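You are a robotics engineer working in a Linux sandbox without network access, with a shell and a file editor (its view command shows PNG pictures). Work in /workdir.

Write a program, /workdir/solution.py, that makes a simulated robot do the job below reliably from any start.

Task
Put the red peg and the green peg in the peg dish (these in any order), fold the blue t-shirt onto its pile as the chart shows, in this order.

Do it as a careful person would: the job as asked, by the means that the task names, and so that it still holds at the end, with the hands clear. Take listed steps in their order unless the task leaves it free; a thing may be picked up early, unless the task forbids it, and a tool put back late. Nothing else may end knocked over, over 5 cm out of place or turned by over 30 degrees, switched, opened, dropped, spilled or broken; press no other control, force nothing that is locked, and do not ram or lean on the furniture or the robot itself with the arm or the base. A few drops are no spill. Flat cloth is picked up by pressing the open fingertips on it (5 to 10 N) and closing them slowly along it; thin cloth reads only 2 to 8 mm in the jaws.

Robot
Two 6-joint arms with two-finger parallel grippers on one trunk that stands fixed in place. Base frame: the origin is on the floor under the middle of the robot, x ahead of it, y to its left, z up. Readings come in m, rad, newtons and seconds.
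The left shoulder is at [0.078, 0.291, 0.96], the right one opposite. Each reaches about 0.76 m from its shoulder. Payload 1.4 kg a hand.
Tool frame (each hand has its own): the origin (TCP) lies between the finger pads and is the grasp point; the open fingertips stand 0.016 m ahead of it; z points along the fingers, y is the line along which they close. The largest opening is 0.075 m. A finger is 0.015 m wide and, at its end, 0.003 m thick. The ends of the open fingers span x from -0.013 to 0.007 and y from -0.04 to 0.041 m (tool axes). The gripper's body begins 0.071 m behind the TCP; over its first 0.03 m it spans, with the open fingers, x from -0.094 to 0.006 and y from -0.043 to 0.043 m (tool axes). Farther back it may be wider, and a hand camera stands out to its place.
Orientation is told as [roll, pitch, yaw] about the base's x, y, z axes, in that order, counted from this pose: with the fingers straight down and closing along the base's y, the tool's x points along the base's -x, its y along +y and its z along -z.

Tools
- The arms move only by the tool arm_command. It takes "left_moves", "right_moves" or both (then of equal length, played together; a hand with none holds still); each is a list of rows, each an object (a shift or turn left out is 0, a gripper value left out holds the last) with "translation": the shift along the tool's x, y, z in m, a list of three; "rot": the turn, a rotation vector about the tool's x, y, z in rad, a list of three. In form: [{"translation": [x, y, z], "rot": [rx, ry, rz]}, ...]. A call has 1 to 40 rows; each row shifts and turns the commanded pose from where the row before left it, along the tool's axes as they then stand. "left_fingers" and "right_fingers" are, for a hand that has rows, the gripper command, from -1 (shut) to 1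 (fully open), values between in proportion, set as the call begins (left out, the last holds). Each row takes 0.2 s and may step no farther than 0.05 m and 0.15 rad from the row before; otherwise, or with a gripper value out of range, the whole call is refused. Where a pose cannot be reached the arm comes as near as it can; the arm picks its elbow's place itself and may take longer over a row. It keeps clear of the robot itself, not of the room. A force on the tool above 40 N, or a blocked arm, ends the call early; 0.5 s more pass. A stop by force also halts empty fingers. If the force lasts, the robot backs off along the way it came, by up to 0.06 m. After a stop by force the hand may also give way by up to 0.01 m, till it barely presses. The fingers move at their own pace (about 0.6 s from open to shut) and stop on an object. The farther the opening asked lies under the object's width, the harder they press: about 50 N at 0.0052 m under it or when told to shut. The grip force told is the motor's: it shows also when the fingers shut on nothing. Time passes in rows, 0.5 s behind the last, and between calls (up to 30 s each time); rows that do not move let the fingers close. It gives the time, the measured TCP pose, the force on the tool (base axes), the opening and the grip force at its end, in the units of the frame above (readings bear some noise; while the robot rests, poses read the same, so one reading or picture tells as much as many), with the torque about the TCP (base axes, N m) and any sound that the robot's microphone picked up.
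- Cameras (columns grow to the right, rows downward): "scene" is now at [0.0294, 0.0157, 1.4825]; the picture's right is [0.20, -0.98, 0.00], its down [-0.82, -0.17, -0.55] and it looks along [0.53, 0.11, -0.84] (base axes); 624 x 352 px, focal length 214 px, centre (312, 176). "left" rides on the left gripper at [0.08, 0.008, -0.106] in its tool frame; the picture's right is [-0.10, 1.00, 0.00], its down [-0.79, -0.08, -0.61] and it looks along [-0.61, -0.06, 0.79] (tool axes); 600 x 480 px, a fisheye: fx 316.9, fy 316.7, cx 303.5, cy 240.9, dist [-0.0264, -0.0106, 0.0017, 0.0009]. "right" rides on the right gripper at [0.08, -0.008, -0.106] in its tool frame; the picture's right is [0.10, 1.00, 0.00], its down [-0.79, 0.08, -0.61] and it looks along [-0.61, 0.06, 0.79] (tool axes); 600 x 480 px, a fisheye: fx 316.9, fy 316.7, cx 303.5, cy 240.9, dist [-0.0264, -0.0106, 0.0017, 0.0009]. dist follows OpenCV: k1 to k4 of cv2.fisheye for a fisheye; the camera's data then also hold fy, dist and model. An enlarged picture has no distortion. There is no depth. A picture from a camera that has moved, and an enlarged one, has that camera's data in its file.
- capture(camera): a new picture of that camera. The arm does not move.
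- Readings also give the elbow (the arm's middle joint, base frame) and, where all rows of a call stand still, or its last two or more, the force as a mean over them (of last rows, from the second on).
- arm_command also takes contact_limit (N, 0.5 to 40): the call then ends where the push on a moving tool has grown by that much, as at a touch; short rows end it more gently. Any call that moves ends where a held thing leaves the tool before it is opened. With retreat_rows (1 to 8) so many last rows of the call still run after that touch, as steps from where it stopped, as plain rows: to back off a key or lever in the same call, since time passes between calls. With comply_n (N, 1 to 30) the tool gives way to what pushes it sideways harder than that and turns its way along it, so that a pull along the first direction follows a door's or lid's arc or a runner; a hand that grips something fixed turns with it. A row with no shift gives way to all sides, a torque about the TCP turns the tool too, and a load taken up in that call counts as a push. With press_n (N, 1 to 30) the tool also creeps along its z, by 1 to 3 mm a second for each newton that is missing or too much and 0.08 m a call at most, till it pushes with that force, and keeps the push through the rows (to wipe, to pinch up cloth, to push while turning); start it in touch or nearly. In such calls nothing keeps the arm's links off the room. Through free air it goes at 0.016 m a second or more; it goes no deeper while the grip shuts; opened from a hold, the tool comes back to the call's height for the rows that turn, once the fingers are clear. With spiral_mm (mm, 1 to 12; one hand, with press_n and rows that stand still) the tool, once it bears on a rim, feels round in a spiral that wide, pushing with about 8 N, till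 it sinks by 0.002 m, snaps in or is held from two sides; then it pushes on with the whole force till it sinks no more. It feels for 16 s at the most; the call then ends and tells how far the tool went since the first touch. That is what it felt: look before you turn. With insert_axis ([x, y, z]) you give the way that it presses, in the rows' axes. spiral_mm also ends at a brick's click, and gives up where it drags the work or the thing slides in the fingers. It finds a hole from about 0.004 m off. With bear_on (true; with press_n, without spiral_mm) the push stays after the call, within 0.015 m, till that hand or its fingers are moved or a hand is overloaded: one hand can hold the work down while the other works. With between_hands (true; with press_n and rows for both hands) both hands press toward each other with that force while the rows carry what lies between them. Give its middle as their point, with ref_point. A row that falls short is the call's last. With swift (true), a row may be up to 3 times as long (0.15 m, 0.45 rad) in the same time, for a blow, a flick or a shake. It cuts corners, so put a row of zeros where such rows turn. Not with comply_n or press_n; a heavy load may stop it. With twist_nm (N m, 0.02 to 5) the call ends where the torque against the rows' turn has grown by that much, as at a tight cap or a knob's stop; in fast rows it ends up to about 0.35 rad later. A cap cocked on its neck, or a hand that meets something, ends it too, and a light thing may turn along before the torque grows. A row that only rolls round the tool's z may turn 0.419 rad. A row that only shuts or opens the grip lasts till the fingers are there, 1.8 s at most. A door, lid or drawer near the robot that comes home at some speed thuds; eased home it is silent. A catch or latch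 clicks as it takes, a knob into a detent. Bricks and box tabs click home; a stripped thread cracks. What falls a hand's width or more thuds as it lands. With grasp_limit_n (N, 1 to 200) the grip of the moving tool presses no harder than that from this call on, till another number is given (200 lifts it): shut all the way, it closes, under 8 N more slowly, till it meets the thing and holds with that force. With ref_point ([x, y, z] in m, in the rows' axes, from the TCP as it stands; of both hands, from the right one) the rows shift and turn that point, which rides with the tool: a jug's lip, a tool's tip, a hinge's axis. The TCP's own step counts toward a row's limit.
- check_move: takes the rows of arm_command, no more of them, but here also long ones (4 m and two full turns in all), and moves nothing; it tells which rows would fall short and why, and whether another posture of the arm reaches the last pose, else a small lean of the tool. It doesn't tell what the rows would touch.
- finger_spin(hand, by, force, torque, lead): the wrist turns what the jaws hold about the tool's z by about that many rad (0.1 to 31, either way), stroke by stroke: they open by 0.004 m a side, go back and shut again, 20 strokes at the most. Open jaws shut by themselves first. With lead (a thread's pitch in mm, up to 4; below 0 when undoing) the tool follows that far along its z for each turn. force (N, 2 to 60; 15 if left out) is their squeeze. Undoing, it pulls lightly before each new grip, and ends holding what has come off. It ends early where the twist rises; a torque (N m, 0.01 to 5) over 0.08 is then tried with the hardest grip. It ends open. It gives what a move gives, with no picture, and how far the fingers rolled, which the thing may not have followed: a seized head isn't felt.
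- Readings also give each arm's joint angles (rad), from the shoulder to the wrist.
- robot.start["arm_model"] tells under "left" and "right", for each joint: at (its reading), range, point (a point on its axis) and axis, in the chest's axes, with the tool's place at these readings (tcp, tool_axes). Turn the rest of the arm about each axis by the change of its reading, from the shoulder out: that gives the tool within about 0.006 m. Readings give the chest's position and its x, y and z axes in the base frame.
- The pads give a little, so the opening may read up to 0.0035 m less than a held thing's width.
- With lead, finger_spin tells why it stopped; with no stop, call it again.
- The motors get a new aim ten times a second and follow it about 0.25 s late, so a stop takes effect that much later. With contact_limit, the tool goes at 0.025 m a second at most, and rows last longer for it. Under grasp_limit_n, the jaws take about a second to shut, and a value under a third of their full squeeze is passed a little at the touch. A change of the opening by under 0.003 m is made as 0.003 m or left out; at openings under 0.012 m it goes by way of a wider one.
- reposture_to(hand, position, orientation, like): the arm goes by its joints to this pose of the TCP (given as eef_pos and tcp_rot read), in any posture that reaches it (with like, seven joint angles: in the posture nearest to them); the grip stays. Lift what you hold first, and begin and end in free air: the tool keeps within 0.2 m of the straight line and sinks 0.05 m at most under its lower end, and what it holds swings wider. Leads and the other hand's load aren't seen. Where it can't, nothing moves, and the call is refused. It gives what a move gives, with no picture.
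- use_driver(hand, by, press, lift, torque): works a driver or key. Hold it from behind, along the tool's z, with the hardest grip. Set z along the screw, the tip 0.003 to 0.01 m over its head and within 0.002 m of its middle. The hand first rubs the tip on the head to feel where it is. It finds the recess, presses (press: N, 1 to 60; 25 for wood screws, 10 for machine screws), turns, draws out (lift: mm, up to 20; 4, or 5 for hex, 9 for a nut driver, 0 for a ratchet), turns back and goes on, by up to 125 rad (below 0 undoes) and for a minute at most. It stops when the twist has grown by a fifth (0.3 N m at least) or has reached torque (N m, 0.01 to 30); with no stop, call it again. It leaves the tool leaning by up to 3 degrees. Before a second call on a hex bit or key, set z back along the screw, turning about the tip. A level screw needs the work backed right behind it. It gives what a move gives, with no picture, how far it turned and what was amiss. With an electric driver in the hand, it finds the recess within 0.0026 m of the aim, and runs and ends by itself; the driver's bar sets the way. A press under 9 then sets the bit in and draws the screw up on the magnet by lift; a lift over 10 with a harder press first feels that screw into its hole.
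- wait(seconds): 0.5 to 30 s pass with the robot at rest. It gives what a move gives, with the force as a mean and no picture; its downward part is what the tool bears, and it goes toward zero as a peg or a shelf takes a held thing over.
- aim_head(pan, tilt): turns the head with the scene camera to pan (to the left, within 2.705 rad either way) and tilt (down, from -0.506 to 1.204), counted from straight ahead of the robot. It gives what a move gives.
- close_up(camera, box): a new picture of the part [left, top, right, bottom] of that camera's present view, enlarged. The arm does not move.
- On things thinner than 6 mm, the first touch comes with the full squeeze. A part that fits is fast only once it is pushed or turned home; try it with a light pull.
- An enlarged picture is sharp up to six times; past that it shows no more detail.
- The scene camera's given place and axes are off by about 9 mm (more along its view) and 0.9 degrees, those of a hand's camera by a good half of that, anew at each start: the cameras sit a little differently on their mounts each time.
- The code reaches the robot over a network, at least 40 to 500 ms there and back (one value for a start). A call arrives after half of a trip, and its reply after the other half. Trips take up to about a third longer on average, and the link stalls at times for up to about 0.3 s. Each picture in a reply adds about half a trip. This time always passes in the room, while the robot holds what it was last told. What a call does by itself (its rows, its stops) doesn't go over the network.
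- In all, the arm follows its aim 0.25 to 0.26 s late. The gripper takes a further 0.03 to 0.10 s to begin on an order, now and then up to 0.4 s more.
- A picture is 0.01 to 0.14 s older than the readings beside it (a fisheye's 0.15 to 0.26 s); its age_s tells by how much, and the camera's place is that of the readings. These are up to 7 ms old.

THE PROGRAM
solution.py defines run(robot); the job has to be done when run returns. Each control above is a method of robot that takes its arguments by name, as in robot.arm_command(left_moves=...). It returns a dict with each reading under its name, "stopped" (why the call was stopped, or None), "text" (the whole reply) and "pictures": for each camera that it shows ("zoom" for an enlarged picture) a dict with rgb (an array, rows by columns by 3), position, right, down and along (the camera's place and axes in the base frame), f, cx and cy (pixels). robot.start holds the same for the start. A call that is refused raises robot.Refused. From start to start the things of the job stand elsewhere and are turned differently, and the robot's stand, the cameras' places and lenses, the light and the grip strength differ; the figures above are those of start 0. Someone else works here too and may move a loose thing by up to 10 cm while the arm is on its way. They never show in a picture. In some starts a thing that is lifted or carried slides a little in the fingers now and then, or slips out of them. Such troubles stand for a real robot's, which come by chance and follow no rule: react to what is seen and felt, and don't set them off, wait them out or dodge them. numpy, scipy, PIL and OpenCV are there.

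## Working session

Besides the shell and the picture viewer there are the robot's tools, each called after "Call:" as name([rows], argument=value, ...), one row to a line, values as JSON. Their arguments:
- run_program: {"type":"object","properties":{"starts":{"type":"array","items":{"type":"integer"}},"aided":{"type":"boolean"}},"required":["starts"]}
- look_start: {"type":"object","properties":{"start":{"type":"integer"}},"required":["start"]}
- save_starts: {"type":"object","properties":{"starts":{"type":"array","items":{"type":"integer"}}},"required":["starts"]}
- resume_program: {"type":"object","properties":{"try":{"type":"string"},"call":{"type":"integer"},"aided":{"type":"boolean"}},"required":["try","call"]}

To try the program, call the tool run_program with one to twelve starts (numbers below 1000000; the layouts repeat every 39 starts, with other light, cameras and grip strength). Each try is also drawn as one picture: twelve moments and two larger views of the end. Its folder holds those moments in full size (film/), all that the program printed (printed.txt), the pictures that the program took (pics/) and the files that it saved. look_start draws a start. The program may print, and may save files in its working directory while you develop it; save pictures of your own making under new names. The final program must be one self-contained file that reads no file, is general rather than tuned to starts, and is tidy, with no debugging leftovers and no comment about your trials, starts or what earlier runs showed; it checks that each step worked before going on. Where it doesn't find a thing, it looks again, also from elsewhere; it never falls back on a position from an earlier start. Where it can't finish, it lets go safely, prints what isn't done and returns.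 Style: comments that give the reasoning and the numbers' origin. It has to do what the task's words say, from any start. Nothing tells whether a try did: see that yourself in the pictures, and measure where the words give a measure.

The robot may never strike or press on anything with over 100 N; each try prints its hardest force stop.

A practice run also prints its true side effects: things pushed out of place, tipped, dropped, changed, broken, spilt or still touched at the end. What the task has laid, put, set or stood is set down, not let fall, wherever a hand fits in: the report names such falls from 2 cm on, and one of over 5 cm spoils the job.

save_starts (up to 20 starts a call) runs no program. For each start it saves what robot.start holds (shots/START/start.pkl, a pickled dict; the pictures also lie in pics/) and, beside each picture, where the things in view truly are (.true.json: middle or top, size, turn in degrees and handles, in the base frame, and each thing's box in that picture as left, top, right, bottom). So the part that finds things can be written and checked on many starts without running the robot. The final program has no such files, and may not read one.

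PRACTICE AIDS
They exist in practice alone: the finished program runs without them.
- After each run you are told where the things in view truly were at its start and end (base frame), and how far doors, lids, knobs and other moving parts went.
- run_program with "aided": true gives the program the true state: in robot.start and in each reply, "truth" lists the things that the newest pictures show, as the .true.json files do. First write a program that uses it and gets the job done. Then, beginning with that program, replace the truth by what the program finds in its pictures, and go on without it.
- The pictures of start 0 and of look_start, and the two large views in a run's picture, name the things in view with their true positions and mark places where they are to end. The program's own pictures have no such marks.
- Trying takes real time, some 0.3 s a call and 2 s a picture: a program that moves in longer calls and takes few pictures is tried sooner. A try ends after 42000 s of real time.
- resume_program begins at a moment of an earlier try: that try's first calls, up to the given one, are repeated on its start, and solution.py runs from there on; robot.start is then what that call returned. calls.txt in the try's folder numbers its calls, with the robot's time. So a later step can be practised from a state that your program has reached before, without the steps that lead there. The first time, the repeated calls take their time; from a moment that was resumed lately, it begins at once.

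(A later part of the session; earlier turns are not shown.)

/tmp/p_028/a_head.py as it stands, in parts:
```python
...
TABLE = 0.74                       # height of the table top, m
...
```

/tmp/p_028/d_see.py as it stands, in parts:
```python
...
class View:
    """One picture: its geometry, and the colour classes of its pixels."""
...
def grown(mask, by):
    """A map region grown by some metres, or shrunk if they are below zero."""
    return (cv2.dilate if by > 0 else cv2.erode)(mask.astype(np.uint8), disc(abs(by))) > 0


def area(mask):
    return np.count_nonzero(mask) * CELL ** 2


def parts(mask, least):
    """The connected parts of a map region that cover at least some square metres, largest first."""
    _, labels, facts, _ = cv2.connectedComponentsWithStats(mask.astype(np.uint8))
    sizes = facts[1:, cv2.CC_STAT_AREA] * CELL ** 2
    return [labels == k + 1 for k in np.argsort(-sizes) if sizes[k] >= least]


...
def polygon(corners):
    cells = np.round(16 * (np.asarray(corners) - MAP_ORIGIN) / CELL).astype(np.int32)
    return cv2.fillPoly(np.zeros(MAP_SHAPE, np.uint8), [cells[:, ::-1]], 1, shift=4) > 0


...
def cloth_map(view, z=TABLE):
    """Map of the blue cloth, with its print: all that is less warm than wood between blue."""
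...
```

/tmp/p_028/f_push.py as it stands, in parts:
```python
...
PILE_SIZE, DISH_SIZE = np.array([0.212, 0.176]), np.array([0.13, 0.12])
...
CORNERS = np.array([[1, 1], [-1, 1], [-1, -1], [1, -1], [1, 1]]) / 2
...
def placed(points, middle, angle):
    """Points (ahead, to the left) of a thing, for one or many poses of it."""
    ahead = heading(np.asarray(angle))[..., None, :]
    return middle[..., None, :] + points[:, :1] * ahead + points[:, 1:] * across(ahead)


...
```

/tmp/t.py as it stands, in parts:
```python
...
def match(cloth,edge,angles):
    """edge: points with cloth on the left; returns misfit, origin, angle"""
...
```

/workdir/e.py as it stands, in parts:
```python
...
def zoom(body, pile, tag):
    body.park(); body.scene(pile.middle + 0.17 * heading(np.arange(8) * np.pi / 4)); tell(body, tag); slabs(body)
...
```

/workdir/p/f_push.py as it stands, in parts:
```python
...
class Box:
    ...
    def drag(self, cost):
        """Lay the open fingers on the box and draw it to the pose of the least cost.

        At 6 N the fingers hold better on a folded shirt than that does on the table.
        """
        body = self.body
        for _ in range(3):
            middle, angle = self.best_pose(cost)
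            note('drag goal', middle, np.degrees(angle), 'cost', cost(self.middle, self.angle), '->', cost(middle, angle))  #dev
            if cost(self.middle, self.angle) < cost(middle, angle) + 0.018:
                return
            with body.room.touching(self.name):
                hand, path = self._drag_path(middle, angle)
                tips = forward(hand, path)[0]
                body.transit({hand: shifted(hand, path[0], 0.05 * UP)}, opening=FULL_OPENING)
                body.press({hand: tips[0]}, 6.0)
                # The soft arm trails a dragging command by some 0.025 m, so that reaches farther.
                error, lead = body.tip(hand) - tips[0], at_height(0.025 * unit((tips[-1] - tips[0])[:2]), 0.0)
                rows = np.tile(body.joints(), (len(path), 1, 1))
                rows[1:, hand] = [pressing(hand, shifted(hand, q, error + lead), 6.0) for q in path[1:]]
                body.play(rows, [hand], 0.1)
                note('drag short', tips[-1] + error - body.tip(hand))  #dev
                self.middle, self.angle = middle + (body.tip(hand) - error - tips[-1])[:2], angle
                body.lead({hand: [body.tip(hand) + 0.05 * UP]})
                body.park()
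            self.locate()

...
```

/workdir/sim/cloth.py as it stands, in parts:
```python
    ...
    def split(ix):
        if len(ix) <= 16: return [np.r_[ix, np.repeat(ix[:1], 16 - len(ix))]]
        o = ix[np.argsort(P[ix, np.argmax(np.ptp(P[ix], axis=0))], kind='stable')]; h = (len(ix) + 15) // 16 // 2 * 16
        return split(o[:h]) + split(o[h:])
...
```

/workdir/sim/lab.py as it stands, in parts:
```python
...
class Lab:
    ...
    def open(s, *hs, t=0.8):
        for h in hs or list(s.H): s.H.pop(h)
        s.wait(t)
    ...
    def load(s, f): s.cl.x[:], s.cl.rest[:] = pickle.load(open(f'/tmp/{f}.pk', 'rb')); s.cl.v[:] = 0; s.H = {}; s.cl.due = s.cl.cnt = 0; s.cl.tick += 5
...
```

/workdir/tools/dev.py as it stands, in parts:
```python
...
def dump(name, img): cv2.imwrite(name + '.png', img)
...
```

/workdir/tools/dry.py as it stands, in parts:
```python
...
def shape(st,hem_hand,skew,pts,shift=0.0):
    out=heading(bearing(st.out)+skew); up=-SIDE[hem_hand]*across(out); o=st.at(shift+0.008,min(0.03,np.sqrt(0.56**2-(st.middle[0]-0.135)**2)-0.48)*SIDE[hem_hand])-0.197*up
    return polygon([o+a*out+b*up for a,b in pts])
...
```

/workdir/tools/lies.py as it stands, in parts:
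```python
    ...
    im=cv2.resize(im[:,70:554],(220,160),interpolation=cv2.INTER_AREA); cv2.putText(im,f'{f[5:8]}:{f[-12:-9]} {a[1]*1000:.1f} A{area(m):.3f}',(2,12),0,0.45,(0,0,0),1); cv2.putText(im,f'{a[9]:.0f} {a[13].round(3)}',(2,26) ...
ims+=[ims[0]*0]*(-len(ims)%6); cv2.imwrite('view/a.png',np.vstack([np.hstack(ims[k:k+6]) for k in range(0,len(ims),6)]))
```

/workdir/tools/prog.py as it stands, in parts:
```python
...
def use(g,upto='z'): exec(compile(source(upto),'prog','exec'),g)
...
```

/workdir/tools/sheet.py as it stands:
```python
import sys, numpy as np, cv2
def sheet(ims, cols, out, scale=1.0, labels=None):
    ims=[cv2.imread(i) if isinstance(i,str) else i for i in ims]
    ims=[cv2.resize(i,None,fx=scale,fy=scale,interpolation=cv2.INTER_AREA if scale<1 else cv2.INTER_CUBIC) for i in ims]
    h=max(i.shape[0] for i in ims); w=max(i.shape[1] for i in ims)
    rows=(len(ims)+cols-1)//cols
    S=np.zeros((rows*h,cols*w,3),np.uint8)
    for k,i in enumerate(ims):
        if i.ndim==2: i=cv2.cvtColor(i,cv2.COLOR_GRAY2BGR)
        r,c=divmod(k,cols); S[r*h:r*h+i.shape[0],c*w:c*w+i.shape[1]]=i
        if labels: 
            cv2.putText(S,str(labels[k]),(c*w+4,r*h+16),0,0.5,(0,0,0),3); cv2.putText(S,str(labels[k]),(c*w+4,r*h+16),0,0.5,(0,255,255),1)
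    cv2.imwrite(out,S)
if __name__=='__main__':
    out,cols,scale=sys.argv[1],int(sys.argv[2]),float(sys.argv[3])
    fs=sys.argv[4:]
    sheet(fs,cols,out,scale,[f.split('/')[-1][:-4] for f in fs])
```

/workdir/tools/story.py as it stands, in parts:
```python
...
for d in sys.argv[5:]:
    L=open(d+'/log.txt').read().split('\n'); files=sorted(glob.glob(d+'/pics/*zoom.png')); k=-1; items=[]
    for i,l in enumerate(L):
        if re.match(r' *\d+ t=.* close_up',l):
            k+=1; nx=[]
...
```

```bash
cd /workdir && for d in runs/028_start* runs/027*; do echo == $d; grep -E "drag (goal|short)|# pile" $d/log.txt | cut -c1-200 | head -14; done; python - <<'E'
import cv2,numpy as np,glob,re
ims=[]
for d in sorted(glob.glob('runs/02[5789]_start*')):
    L=open(d+'/log.txt').read().split('\n'); files=sorted(glob.glob(d+'/pics/*zoom.png')); k=-1; want=False
    for l in L:
        if 'drag short' in l: want=True
        if re.match(r' *\d+ t=.* close_up',l):
            k+=1
            if want and k<len(files):
                im=cv2.imread(files[k]); im=cv2.resize(im,(330,int(330*im.shape[0]/im.shape[1]))); c=np.zeros((290,330,3),np.uint8); c[:im.shape[0]]=im[:290]; cv2.putText(c,d[5:],(3,14),0,.5,(0,0,255),1); ims.append(c)
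            want=False
while len(ims)%4: ims.append(0*ims[0])
cv2.imwrite('view/a.png',np.vstack([np.hstack(ims[k:k+4]) for k in range(0,len(ims),4)]))
E
```

```text
== runs/028_start10
   # pile [ 0.571 -0.24 ] 21.8608 misfit 0.0043
   # drag goal [ 0.571 -0.41 ] 21.8608 cost 0.1659 -> 0.034
   # drag short [-0.002  0.008 -0.002]
   # pile [ 0.569 -0.399] 21.8608 misfit 0.0052
   # drag goal [ 0.569 -0.409] 21.8608 cost 0.0393 -> 0.0337
   # pile [ 0.528 -0.245] 31.1713 misfit 0.0049
   # pile [ 0.541 -0.24 ] 26.825 misfit 0.006
   # pile [ 0.557 -0.231] 26.8983 misfit 0.0071
   # pile [ 0.568 -0.251] 22.317 misfit 0.0073
== runs/028_start13
   # pile [ 0.424 -0.182] 1.371 misfit 0.0054
   # drag goal [ 0.424 -0.382] 1.371 cost 0.1935 -> 0.04
   # drag short [-0.001  0.013  0.001]
   # pile [ 0.423 -0.371] 1.371 misfit 0.0082
   # drag goal [ 0.423 -0.381] 1.371 cost 0.0426 -> 0.0397
   # pile [ 0.413 -0.198] 6.3844 misfit 0.008
   # pile [ 0.416 -0.166] 3.649 misfit 0.0081
   # pile [ 0.419 -0.184] 10.6689 misfit 0.0085
== runs/028_start2
   # pile [ 0.464 -0.326] 4.2176 misfit 0.0047
   # drag goal [ 0.464 -0.386] 4.2176 cost 0.0548 -> 0.012
   # drag short [-0.002  0.013 -0.   ]
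   # pile [ 0.466 -0.389] 2.7852 misfit 0.0046
   # drag goal [ 0.466 -0.379] 2.7852 cost 0.0131 -> 0.0111
   # pile [ 0.459 -0.326] 7.0824 misfit 0.0048
== runs/028_start24
   # pile [ 0.567 -0.238] -18.6247 misfit 0.0055
   # drag goal [ 0.567 -0.408] -18.6247 cost 0.1641 -> 0.034
   # drag short [ 0.004  0.007 -0.001]
   # pile [ 0.559 -0.399] -9.3141 misfit 0.0056
   # drag goal [ 0.569 -0.399] -15.0437 cost 0.0356 -> 0.0334
   # pile [ 0.58  -0.282] -19.4809 misfit 0.0056
   # pile [ 0.602 -0.215] -20.9133 misfit 0.0058
   # pile [ 0.596 -0.232] -16.7455 misfit 0.0054
== runs/028_start30
   # pile [ 0.52  -0.396] -0.9548 misfit 0.0046
== runs/028_start5
   # pile [ 0.462 -0.333] 18.8378 misfit 0.0045
   # drag goal [ 0.462 -0.403] 18.8378 cost 0.0697 -> 0.014
   # drag short [-0.003  0.012 -0.001]
   # pile [ 0.464 -0.408] 17.4054 misfit 0.005
   # drag goal [ 0.464 -0.408] 17.4054 cost 0.0157 -> 0.0157
   # pile [ 0.442 -0.326] 22.4187 misfit 0.0048
   # pile [ 0.441 -0.324] 21.9404 misfit 0.0048
   # pile [ 0.444 -0.333] 20.2239 misfit 0.0051
   # pile [ 0.474 -0.323] 15.7846 misfit 0.0066
== runs/028_start8
   # pile [ 0.388 -0.222] 12.1158 misfit 0.005
   # drag goal [ 0.388 -0.382] 12.1158 cost 0.1565 -> 0.032
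   # drag short [-0.002  0.011 -0.002]
   # pile [ 0.39  -0.385] 12.832 misfit 0.0051
   # drag goal [ 0.39  -0.375] 7.1024 cost 0.0329 -> 0.0325
   # pile [ 0.372 -0.212] 20.7101 misfit 0.0056
   # pile [ 0.381 -0.229] 19.5364 misfit 0.0049
== runs/028_start9
   # pile [ 0.429 -0.279] -26.893 misfit 0.0044
   # drag goal [ 0.429 -0.419] -26.893 cost 0.1327 -> 0.028
   # drag short [ 0.006  0.006 -0.002]
   # pile [ 0.417 -0.413] -14.0014 misfit 0.0043
   # drag goal [ 0.427 -0.413] -25.4606 cost 0.0317 -> 0.0274
   # pile [ 0.461 -0.297] -28.4654 misfit 0.0044
   # pile [ 0.488 -0.232] -22.7358 misfit 0.0041
   # pile [ 0.501 -0.212] -31.1836 misfit 0.0039
   # pile [ 0.47  -0.286] -17.5759 misfit 0.0041
   # pile [ 0.492 -0.241] -34.9589 misfit 0.0042
   # pile [ 0.462 -0.315] -11.6621 misfit 0.0041
   # pile [ 0.493 -0.233] -44.6479 misfit 0.0045
   # pile [ 0.469 -0.294] -9.5135 misfit 0.0041
== runs/027_start19
   # pile [ 0.472 -0.416] -30.7965 misfit 0.0049
   # pile [ 0.472 -0.416] -30.7965 misfit 0.0049
   # drag goal [ 0.402 -0.326] -7.8781 cost 0.1813 -> 0.0854
   # drag short [ 0.009 -0.02  -0.001]
   # pile [ 0.399 -0.303] -8.5943 misfit 0.0041
   # drag goal [ 0.399 -0.313] -2.8648 cost 0.0916 -> 0.0693
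   # drag short [0.002 0.015 0.001]
   # pile [ 0.398 -0.314] -6.4458 misfit 0.0042
   # drag goal [ 0.398 -0.314] -0.7162 cost 0.0822 -> 0.069
   # pile [ 0.398 -0.314] -6.4458 misfit 0.0041
   # drag goal [ 0.398 -0.314] -0.7162 cost 0.082 -> 0.0679
```

View /workdir/view/a.png

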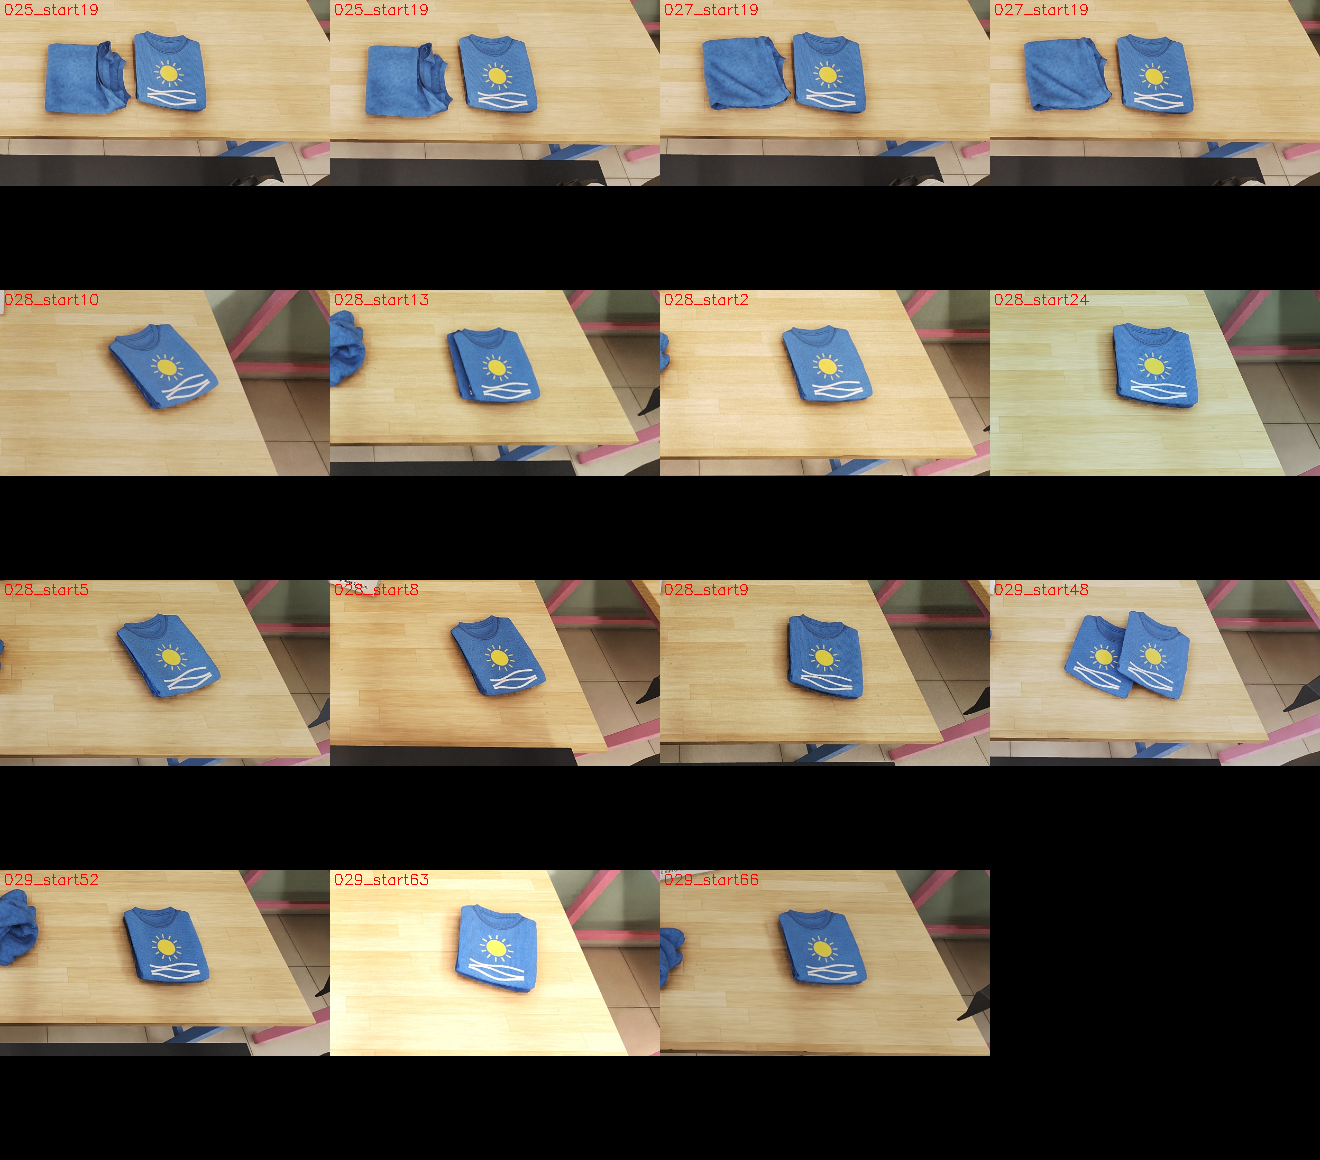

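```bash
cd /workdir && cat tools/data.py tools/prog.py tools/load.py | head -80; cat /tmp/sub.py; cat emu.sh; sed -n 1,60p p/f_pegs.py
```

```text
import glob,re,ast,numpy as np
def looks(pattern='runs/028_start*'):
    """every zoom with a TRUE line: dict(run,file,tag,true,tips,before notes)"""
    out=[]
    for d in sorted(glob.glob('/workdir/'+pattern)):
        z=sorted(glob.glob(d+'/pics/*_zoom.png')); k=-1; notes=[]; scenes=sorted(glob.glob(d+'/pics/*_scene.png'))
        for l in open(d+'/log.txt'):
            if re.match(r' *\d+ t=.* close_up',l): k+=1
            elif l.startswith('   # TRUE ') and 'own_corners' in l:
                m=re.match(r"   # TRUE (.*?) (\{.*\}) tips \[(.*?)\] \[(.*?)\]",l)
                if k<len(z): out.append(dict(run=d.split('/')[-1],file=z[k],scene=[s for s in scenes if s<z[k]][-1],tag=m[1],true=ast.literal_eval(m[2]),tips=np.array([m[3].split(),m[4].split()],float),notes=notes[-6:]))
            elif l.startswith('   # ') and 'lag' not in l and 'fault' not in l: notes.append(l[5:].strip())
    return out
import glob,sys,json,numpy as np,cv2
sys.path.insert(0,'/workdir/tools')
from load import load
from sheet import sheet
np.set_printoptions(precision=3,suppress=True,linewidth=200)
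def source(upto='z'): return ''.join(open(f).read() for f in sorted(glob.glob('/workdir/p/[a-z]_*.py')) if f.split('/')[-1][0]<=upto)
def use(g,upto='z'): exec(compile(source(upto),'prog','exec'),g)
def things(n): return sum((json.load(open(f'/workdir/shots/{n%39}/pics/000_{c}.true.json'))['things'] for c in ('scene','left','right')),[])
def clear():
    out={}
    for d in sorted(glob.glob('/workdir/runs/005*')+glob.glob('/workdir/runs/009*')):
        out[int(d.split('start')[1])]=sorted(glob.glob(d+'/pics/*_scene.png'))[1]
    return out
def show(m): 
    m=m if m.ndim==3 else np.repeat(m[...,None].astype(np.uint8)*255,3,2)
    return np.ascontiguousarray(m[::-1,::-1,::-1])
import json, glob, numpy as np, cv2, sys
sys.path.insert(0,'/workdir/src')
def load(f):
    c=json.load(open(f[:-4]+'.json'))
    for k in ('position','right','down','along','dist'):
        if k in c: c[k]=np.array(c[k])
    c['rgb']=cv2.imread(f)[...,::-1].copy()
    return c
def sub(f,a,b,n=1):
    f='/workdir/'+f
    s=open(f).read(); assert a in s,(f,a); open(f,'w').write(s.replace(a,b) if n==0 else s.replace(a,b,n))
#!/bin/bash
# two at a time
cd /workdir; export OMP_NUM_THREADS=1 OPENBLAS_NUM_THREADS=1; cp solution.py /tmp/sol_$$.py; export SOL=/tmp/sol_$$.py
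printf '%s\n' "$@" | xargs -P2 -n1 python sim/emu.py 2>&1
# ---------------------------------------------------------------- the table and the pegs
PEG_HEIGHT, DISH_FLOOR, DISH_RIM, PILE_TOP = 0.016, TABLE + 0.004, TABLE + 0.03, TABLE + 0.042


class Table:
    """Where things are, as the head camera last saw them with the arms parked."""

    def __init__(self, body):
        self.body = body
        body.park()
        body.robot.aim_head(pan=0.0, tilt=1.0)
        self.depth = self.chart = self.pile = None
        self.survey()

    def survey(self):
        self.body.park()
        view = self.view = self.body.scene()
        cloths, self.dish = find_cloths(view), find_dish(view)
        if not cloths or self.dish is None:
            raise Trouble('the shirt or the dish is not in sight')
        room, things = self.body.room, np.any(cloths + [self.dish], 0)
        if self.depth is None:
            self.depth = find_front(view, things)
            self.chart = find_chart(view, things, self.depth)
            room.put('chart', self.chart, TABLE + 0.27)
        self.shirt = cloths[0]
        self.pile = hull(cloths[-1]) if len(cloths) > 1 else np.zeros(MAP_SHAPE, bool)
        room.put('pile', self.pile, PILE_TOP)
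        room.put('dish', self.dish & ~grown(self.dish, -0.006), DISH_RIM)

    def free_ground(self):
        """Map of the distance to the nearest thing or edge."""
        return np.minimum(distance_to(self.shirt | self.pile | self.dish | self.chart), self.depth)


def find_peg(view, colour, allowed):
    """Middle and direction of the peg of that colour within a map region, or None."""
    mask, vivid, light = view.on_level(TABLE + PEG_HEIGHT / 2, getattr(view, colour), view.vivid, view.light)
    found = parts(grown(grown(mask & allowed, 0.006), -0.006), 0.0003)
    for part in sorted(found, key=lambda part: -np.percentile(vivid[part], 90)):
        middle, size, _ = rectangle(part)
        on_table = np.percentile(light[grown(part, 0.03) & ~part], 75) > np.log(120)
        if size[0] < 0.045 and size[1] < 0.11 and on_table:
            return middle, bearing(np.linalg.eigh(np.cov(MAP_POINTS[part].T))[1][:, 1])
    return None


def peg_route(room, peg, goals, max_tilt):
    """The best hand, and its grips on a peg and at one of some goals (point, direction, slack).

    Both grips have nearly the same tilt, so that the peg comes down level.
    """
    best = (np.inf, None)
    for hand in BOTH:
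        cost, q = grips(room, hand, at_height(peg[0], TABLE), peg[1] + np.pi / 2, 0.25, max_tilt)
        for point, direction, slack in goals if len(q) else []:
            cost_to, q_to = grips(room, hand, point, direction + np.pi / 2, slack, max_tilt)
            tilt, tilt_to = (forward(hand, a)[1][:, 2, 0] for a in (q, q_to))
            total = cost[:, None] + cost_to + np.where(np.abs(tilt[:, None] - tilt_to) < 0.14, 0, np.inf)
            if total.size and total.min() < best[0]:
```

```bash
cd /workdir && cp -r p /tmp/p_029 && cat > /tmp/lies.py <<'E'
import sys; sys.path.insert(0,'/workdir/tools')
from prog import *; from data import looks
use(globals(),'h')
def note(*a): pass
import re,pickle
out=[]
for d in sorted(glob.glob('/workdir/runs/02[789]_start*')):
    L=open(d+'/log.txt').read().split('\n'); z=sorted(glob.glob(d+'/pics/*_zoom.png')); k=-1; pile=None; stage=None
    for i,l in enumerate(L):
        if re.match(r' *\d+ t=.* close_up',l): k+=1
        m=re.match(r'   # pile \[(.*)\] (\S+)',l)
        if m: pile=(np.array(m[1].split(),float),np.radians(float(m[2])))
        m=re.match(r'   # stage \[(.*)\] (\S+)',l)
        if m: stage=np.array(m[1].split(),float)
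        if l.startswith('   # lie') and k<len(z):
            v=View(load(z[k])); cover=grown(polygon(placed(CORNERS*PILE_SIZE,*pile)),0.03)
            c=parts(cloth_map(v,TABLE+.003)&~cover,0.006)[0]
            t=next(x for x in L[i::-1] if 'TRUE seen' in x); t=eval(re.search(r'\{.*\}',t)[0])
            out.append(dict(name=d.split('start')[1]+':'+z[k][-12:-9],run=d[-12:],file=z[k],cloth=c,stage=stage,true=t))
pickle.dump(out,open('/tmp/lies.pkl','wb')); print(len(out),[ (o['name'],round(area(o['cloth']),3)) for o in out])
E
python /tmp/lies.py
```

```text
94 [('19:150', np.float64(0.113)), ('19:165', np.float64(0.113)), ('19:166', np.float64(0.113)), ('10:047', np.float64(0.035)), ('10:092', np.float64(0.079)), ('10:110', np.float64(0.065)), ('10:132', np.float64(0.112)), ('10:177', np.float64(0.091)), ('10:226', np.float64(0.089)), ('13:087', np.float64(0.034)), ('13:132', np.float64(0.075)), ('13:149', np.float64(0.052)), ('13:167', np.float64(0.07)), ('13:215', np.float64(0.101)), ('13:234', np.float64(0.081)), ('13:251', np.float64(0.072)), ('2:046', np.float64(0.034)), ('2:096', np.float64(0.071)), ('2:116', np.float64(0.08)), ('2:137', np.float64(0.077)), ('2:179', np.float64(0.078)), ('2:197', np.float64(0.065)), ('2:214', np.float64(0.073)), ('24:045', np.float64(0.037)), ('24:100', np.float64(0.107)), ('30:044', np.float64(0.034)), ('30:109', np.float64(0.088)), ('5:042', np.float64(0.035)), ('5:092', np.float64(0.064)), ('5:112', np.float64(0.07)), ('5:130', np.float64(0.064)), ('5:175', np.float64(0.055)), ('5:211', np.float64(0.044)), ('5:228', np.float64(0.047)), ('8:056', np.float64(0.034)), ('8:113', np.float64(0.069)), ('8:134', np.float64(0.079)), ('8:153', np.float64(0.052)), ('8:194', np.float64(0.06)), ('8:216', np.float64(0.083)), ('8:237', np.float64(0.052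)), ('9:049', np.float64(0.036)), ('9:097', np.float64(0.056)), ('9:115', np.float64(0.086)), ('9:133', np.float64(0.052)), ('9:177', np.float64(0.072)), ('9:198', np.float64(0.105)), ('9:214', np.float64(0.055)), ('42:069', np.float64(0.036)), ('42:145', np.float64(0.046)), ('42:187', np.float64(0.06)), ('42:214', np.float64(0.041)), ('46:051', np.float64(0.037)), ('46:116', np.float64(0.114)), ('46:176', np.float64(0.111)), ('46:191', np.float64(0.104)), ('46:192', np.float64(0.104)), ('46:231', np.float64(0.047)), ('46:316', np.float64(0.069)), ('46:345', np.float64(0.067)), ('46:374', np.float64(0.062)), ('46:460', np.float64(0.101)), ('48:047', np.float64(0.034)), ('48:114', np.float64(0.12)), ('48:160', np.float64(0.117)), ('48:172', np.float64(0.115)), ('48:183', np.float64(0.115)), ('48:194', np.float64(0.115)), ('48:205', np.float64(0.115)), ('52:061', np.float64(0.035)), ('52:091', np.float64(0.064)), ('52:138', np.float64(0.094)), ('52:165', np.float64(0.105)), ('52:208', np.float64(0.086)), ('55:049', np.float64(0.036)), ('55:114', np.float64(0.105)), ('55:192', np.float64(0.083)), ('55:237', np.float64(0.109)), ('63:046', np.float64(0.036)), ('63:077', np.float64(0.069)), ('63:124', np.float64(0.091)), ('63:168', np.float64(0.086)), ('63:243', np.float64(0.099)), ('66:056', np.float64(0.033)), ('66:104', np.float64(0.101)), ('66:120', np.float64(0.096)), ('66:121', np.float64(0.096)), ('66:162', np.float64(0.046)), ('66:251', np.float64(0.091)), ('66:301', np.float64(0.093)), ('69:051', np.float64(0.034)), ('69:080', np.float64(0.102)), ('69:164', np.float64(0.08)), ('69:207', np.float64(0.086))]
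```

```bash
cd /workdir && ls && wc -l p/*.py e.py tools/*.py && cat e.py && cat build.sh emu.sh
```

```text
build.sh
e.py
e1.py
e2.py
e3.py
e4.py
e5.py
emu.sh
old
p
pics
rep.sh
runs
shots
sim
solution.py
src
start0
tools
view
    61 p/a_head.py
   101 p/b_kin.py
   198 p/c_plan.py
   230 p/d_see.py
   201 p/e_arms.py
   149 p/f_pegs.py
   213 p/f_push.py
   156 p/g_cloth.py
   324 p/h_spread.py
   154 p/i_fold.py
    24 p/j_run.py
    29 e.py
    32 tools/coll.py
    13 tools/data.py
    13 tools/dbg.py
    45 tools/dev.py
    69 tools/dry.py
    26 tools/fake.py
    22 tools/gapfit.py
    32 tools/gapfit2.py
    39 tools/gapfit3.py
    48 tools/gapfit4.py
    42 tools/gapfit5.py
    17 tools/held.py
    12 tools/lies.py
     8 tools/load.py
    20 tools/mklay.py
    16 tools/prog.py
    17 tools/sheet.py
    22 tools/stiff.py
    24 tools/story.py
  2357 total
ROUNDS, PEEK, CAP, ATTEMPTS = (4 if "EMU" in globals() else 9), False, 115, 2
def zoom(body, pile, tag):
    body.park(); body.scene(pile.middle + 0.17 * heading(np.arange(8) * np.pi / 4)); tell(body, tag); slabs(body)
_far = fold_far_side
def fold_far_side(*a):
    globals().update(PEEK=True, CAP=175); return _far(*a)
_restore = Stage.restore
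def _restore2(stage):
    body, pile = stage.body, stage.pile
    _restore(stage); zoom(body, pile, 'restored')
    if pile.top == PILE_TOP: return
    body.room.touched = 'pile'
    for spot in placed(np.array([[0.05, 0.04], [0.05, -0.04], [-0.05, -0.04], [-0.05, 0.04]]), pile.middle, pile.angle):
        tip = at_height(spot + body.offset(RIGHT), PILE_TOP + 0.018)
        q = grips(body.room, RIGHT, tip, pile.angle, 1.5, 0.3)[1][0]
        body.transit({RIGHT: shifted(RIGHT, q, 0.05 * UP)}, opening=FULL_OPENING); peek(body, [RIGHT])
        body.press({RIGHT: tip}, 6.0); body.lead({RIGHT: [tip + 0.05 * UP]})
    zoom(body, pile, 'patted')
def main(robot):
    emu = "EMU" in globals(); flat = _os.environ.get('FLAT')
    if not flat and robot.start.get('t', 9) is not None and robot.start.get('t', 9) < 1: return _run(robot)
    if emu:
        for k, p in enumerate(EMU.pegs): p[0][:2] = np.array(EMU.L['dish'][:2]) + [0, 0.04 * k - 0.02]
    body = resumed(robot); table = Table(body); stage = Stage(body, table)
    if emu and flat:
        globals().update(TOLERANCE=0.06, ROUNDS=5)
        stage.clear(); EMU.cl.place(stage.at(0.01), bearing(int(flat) * stage.along), False); EMU.cl.settle(0.2)
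    if not emu: stage.clear = lambda: None; globals().update(TOLERANCE=0.05, ROUNDS=3, CAP=75, ATTEMPTS=1)
    fold_shirt(body, stage); slabs(body); _restore2(stage); note('ALL DONE')
#!/bin/bash
# development build: parts + dev aids + experiment
cd /workdir; cat p/[a-y]_*.py tools/dev.py ${1:-e.py} > solution.py
#!/bin/bash
# two at a time
cd /workdir; export OMP_NUM_THREADS=1 OPENBLAS_NUM_THREADS=1; cp solution.py /tmp/sol_$$.py; export SOL=/tmp/sol_$$.py
printf '%s\n' "$@" | xargs -P2 -n1 python sim/emu.py 2>&1
```

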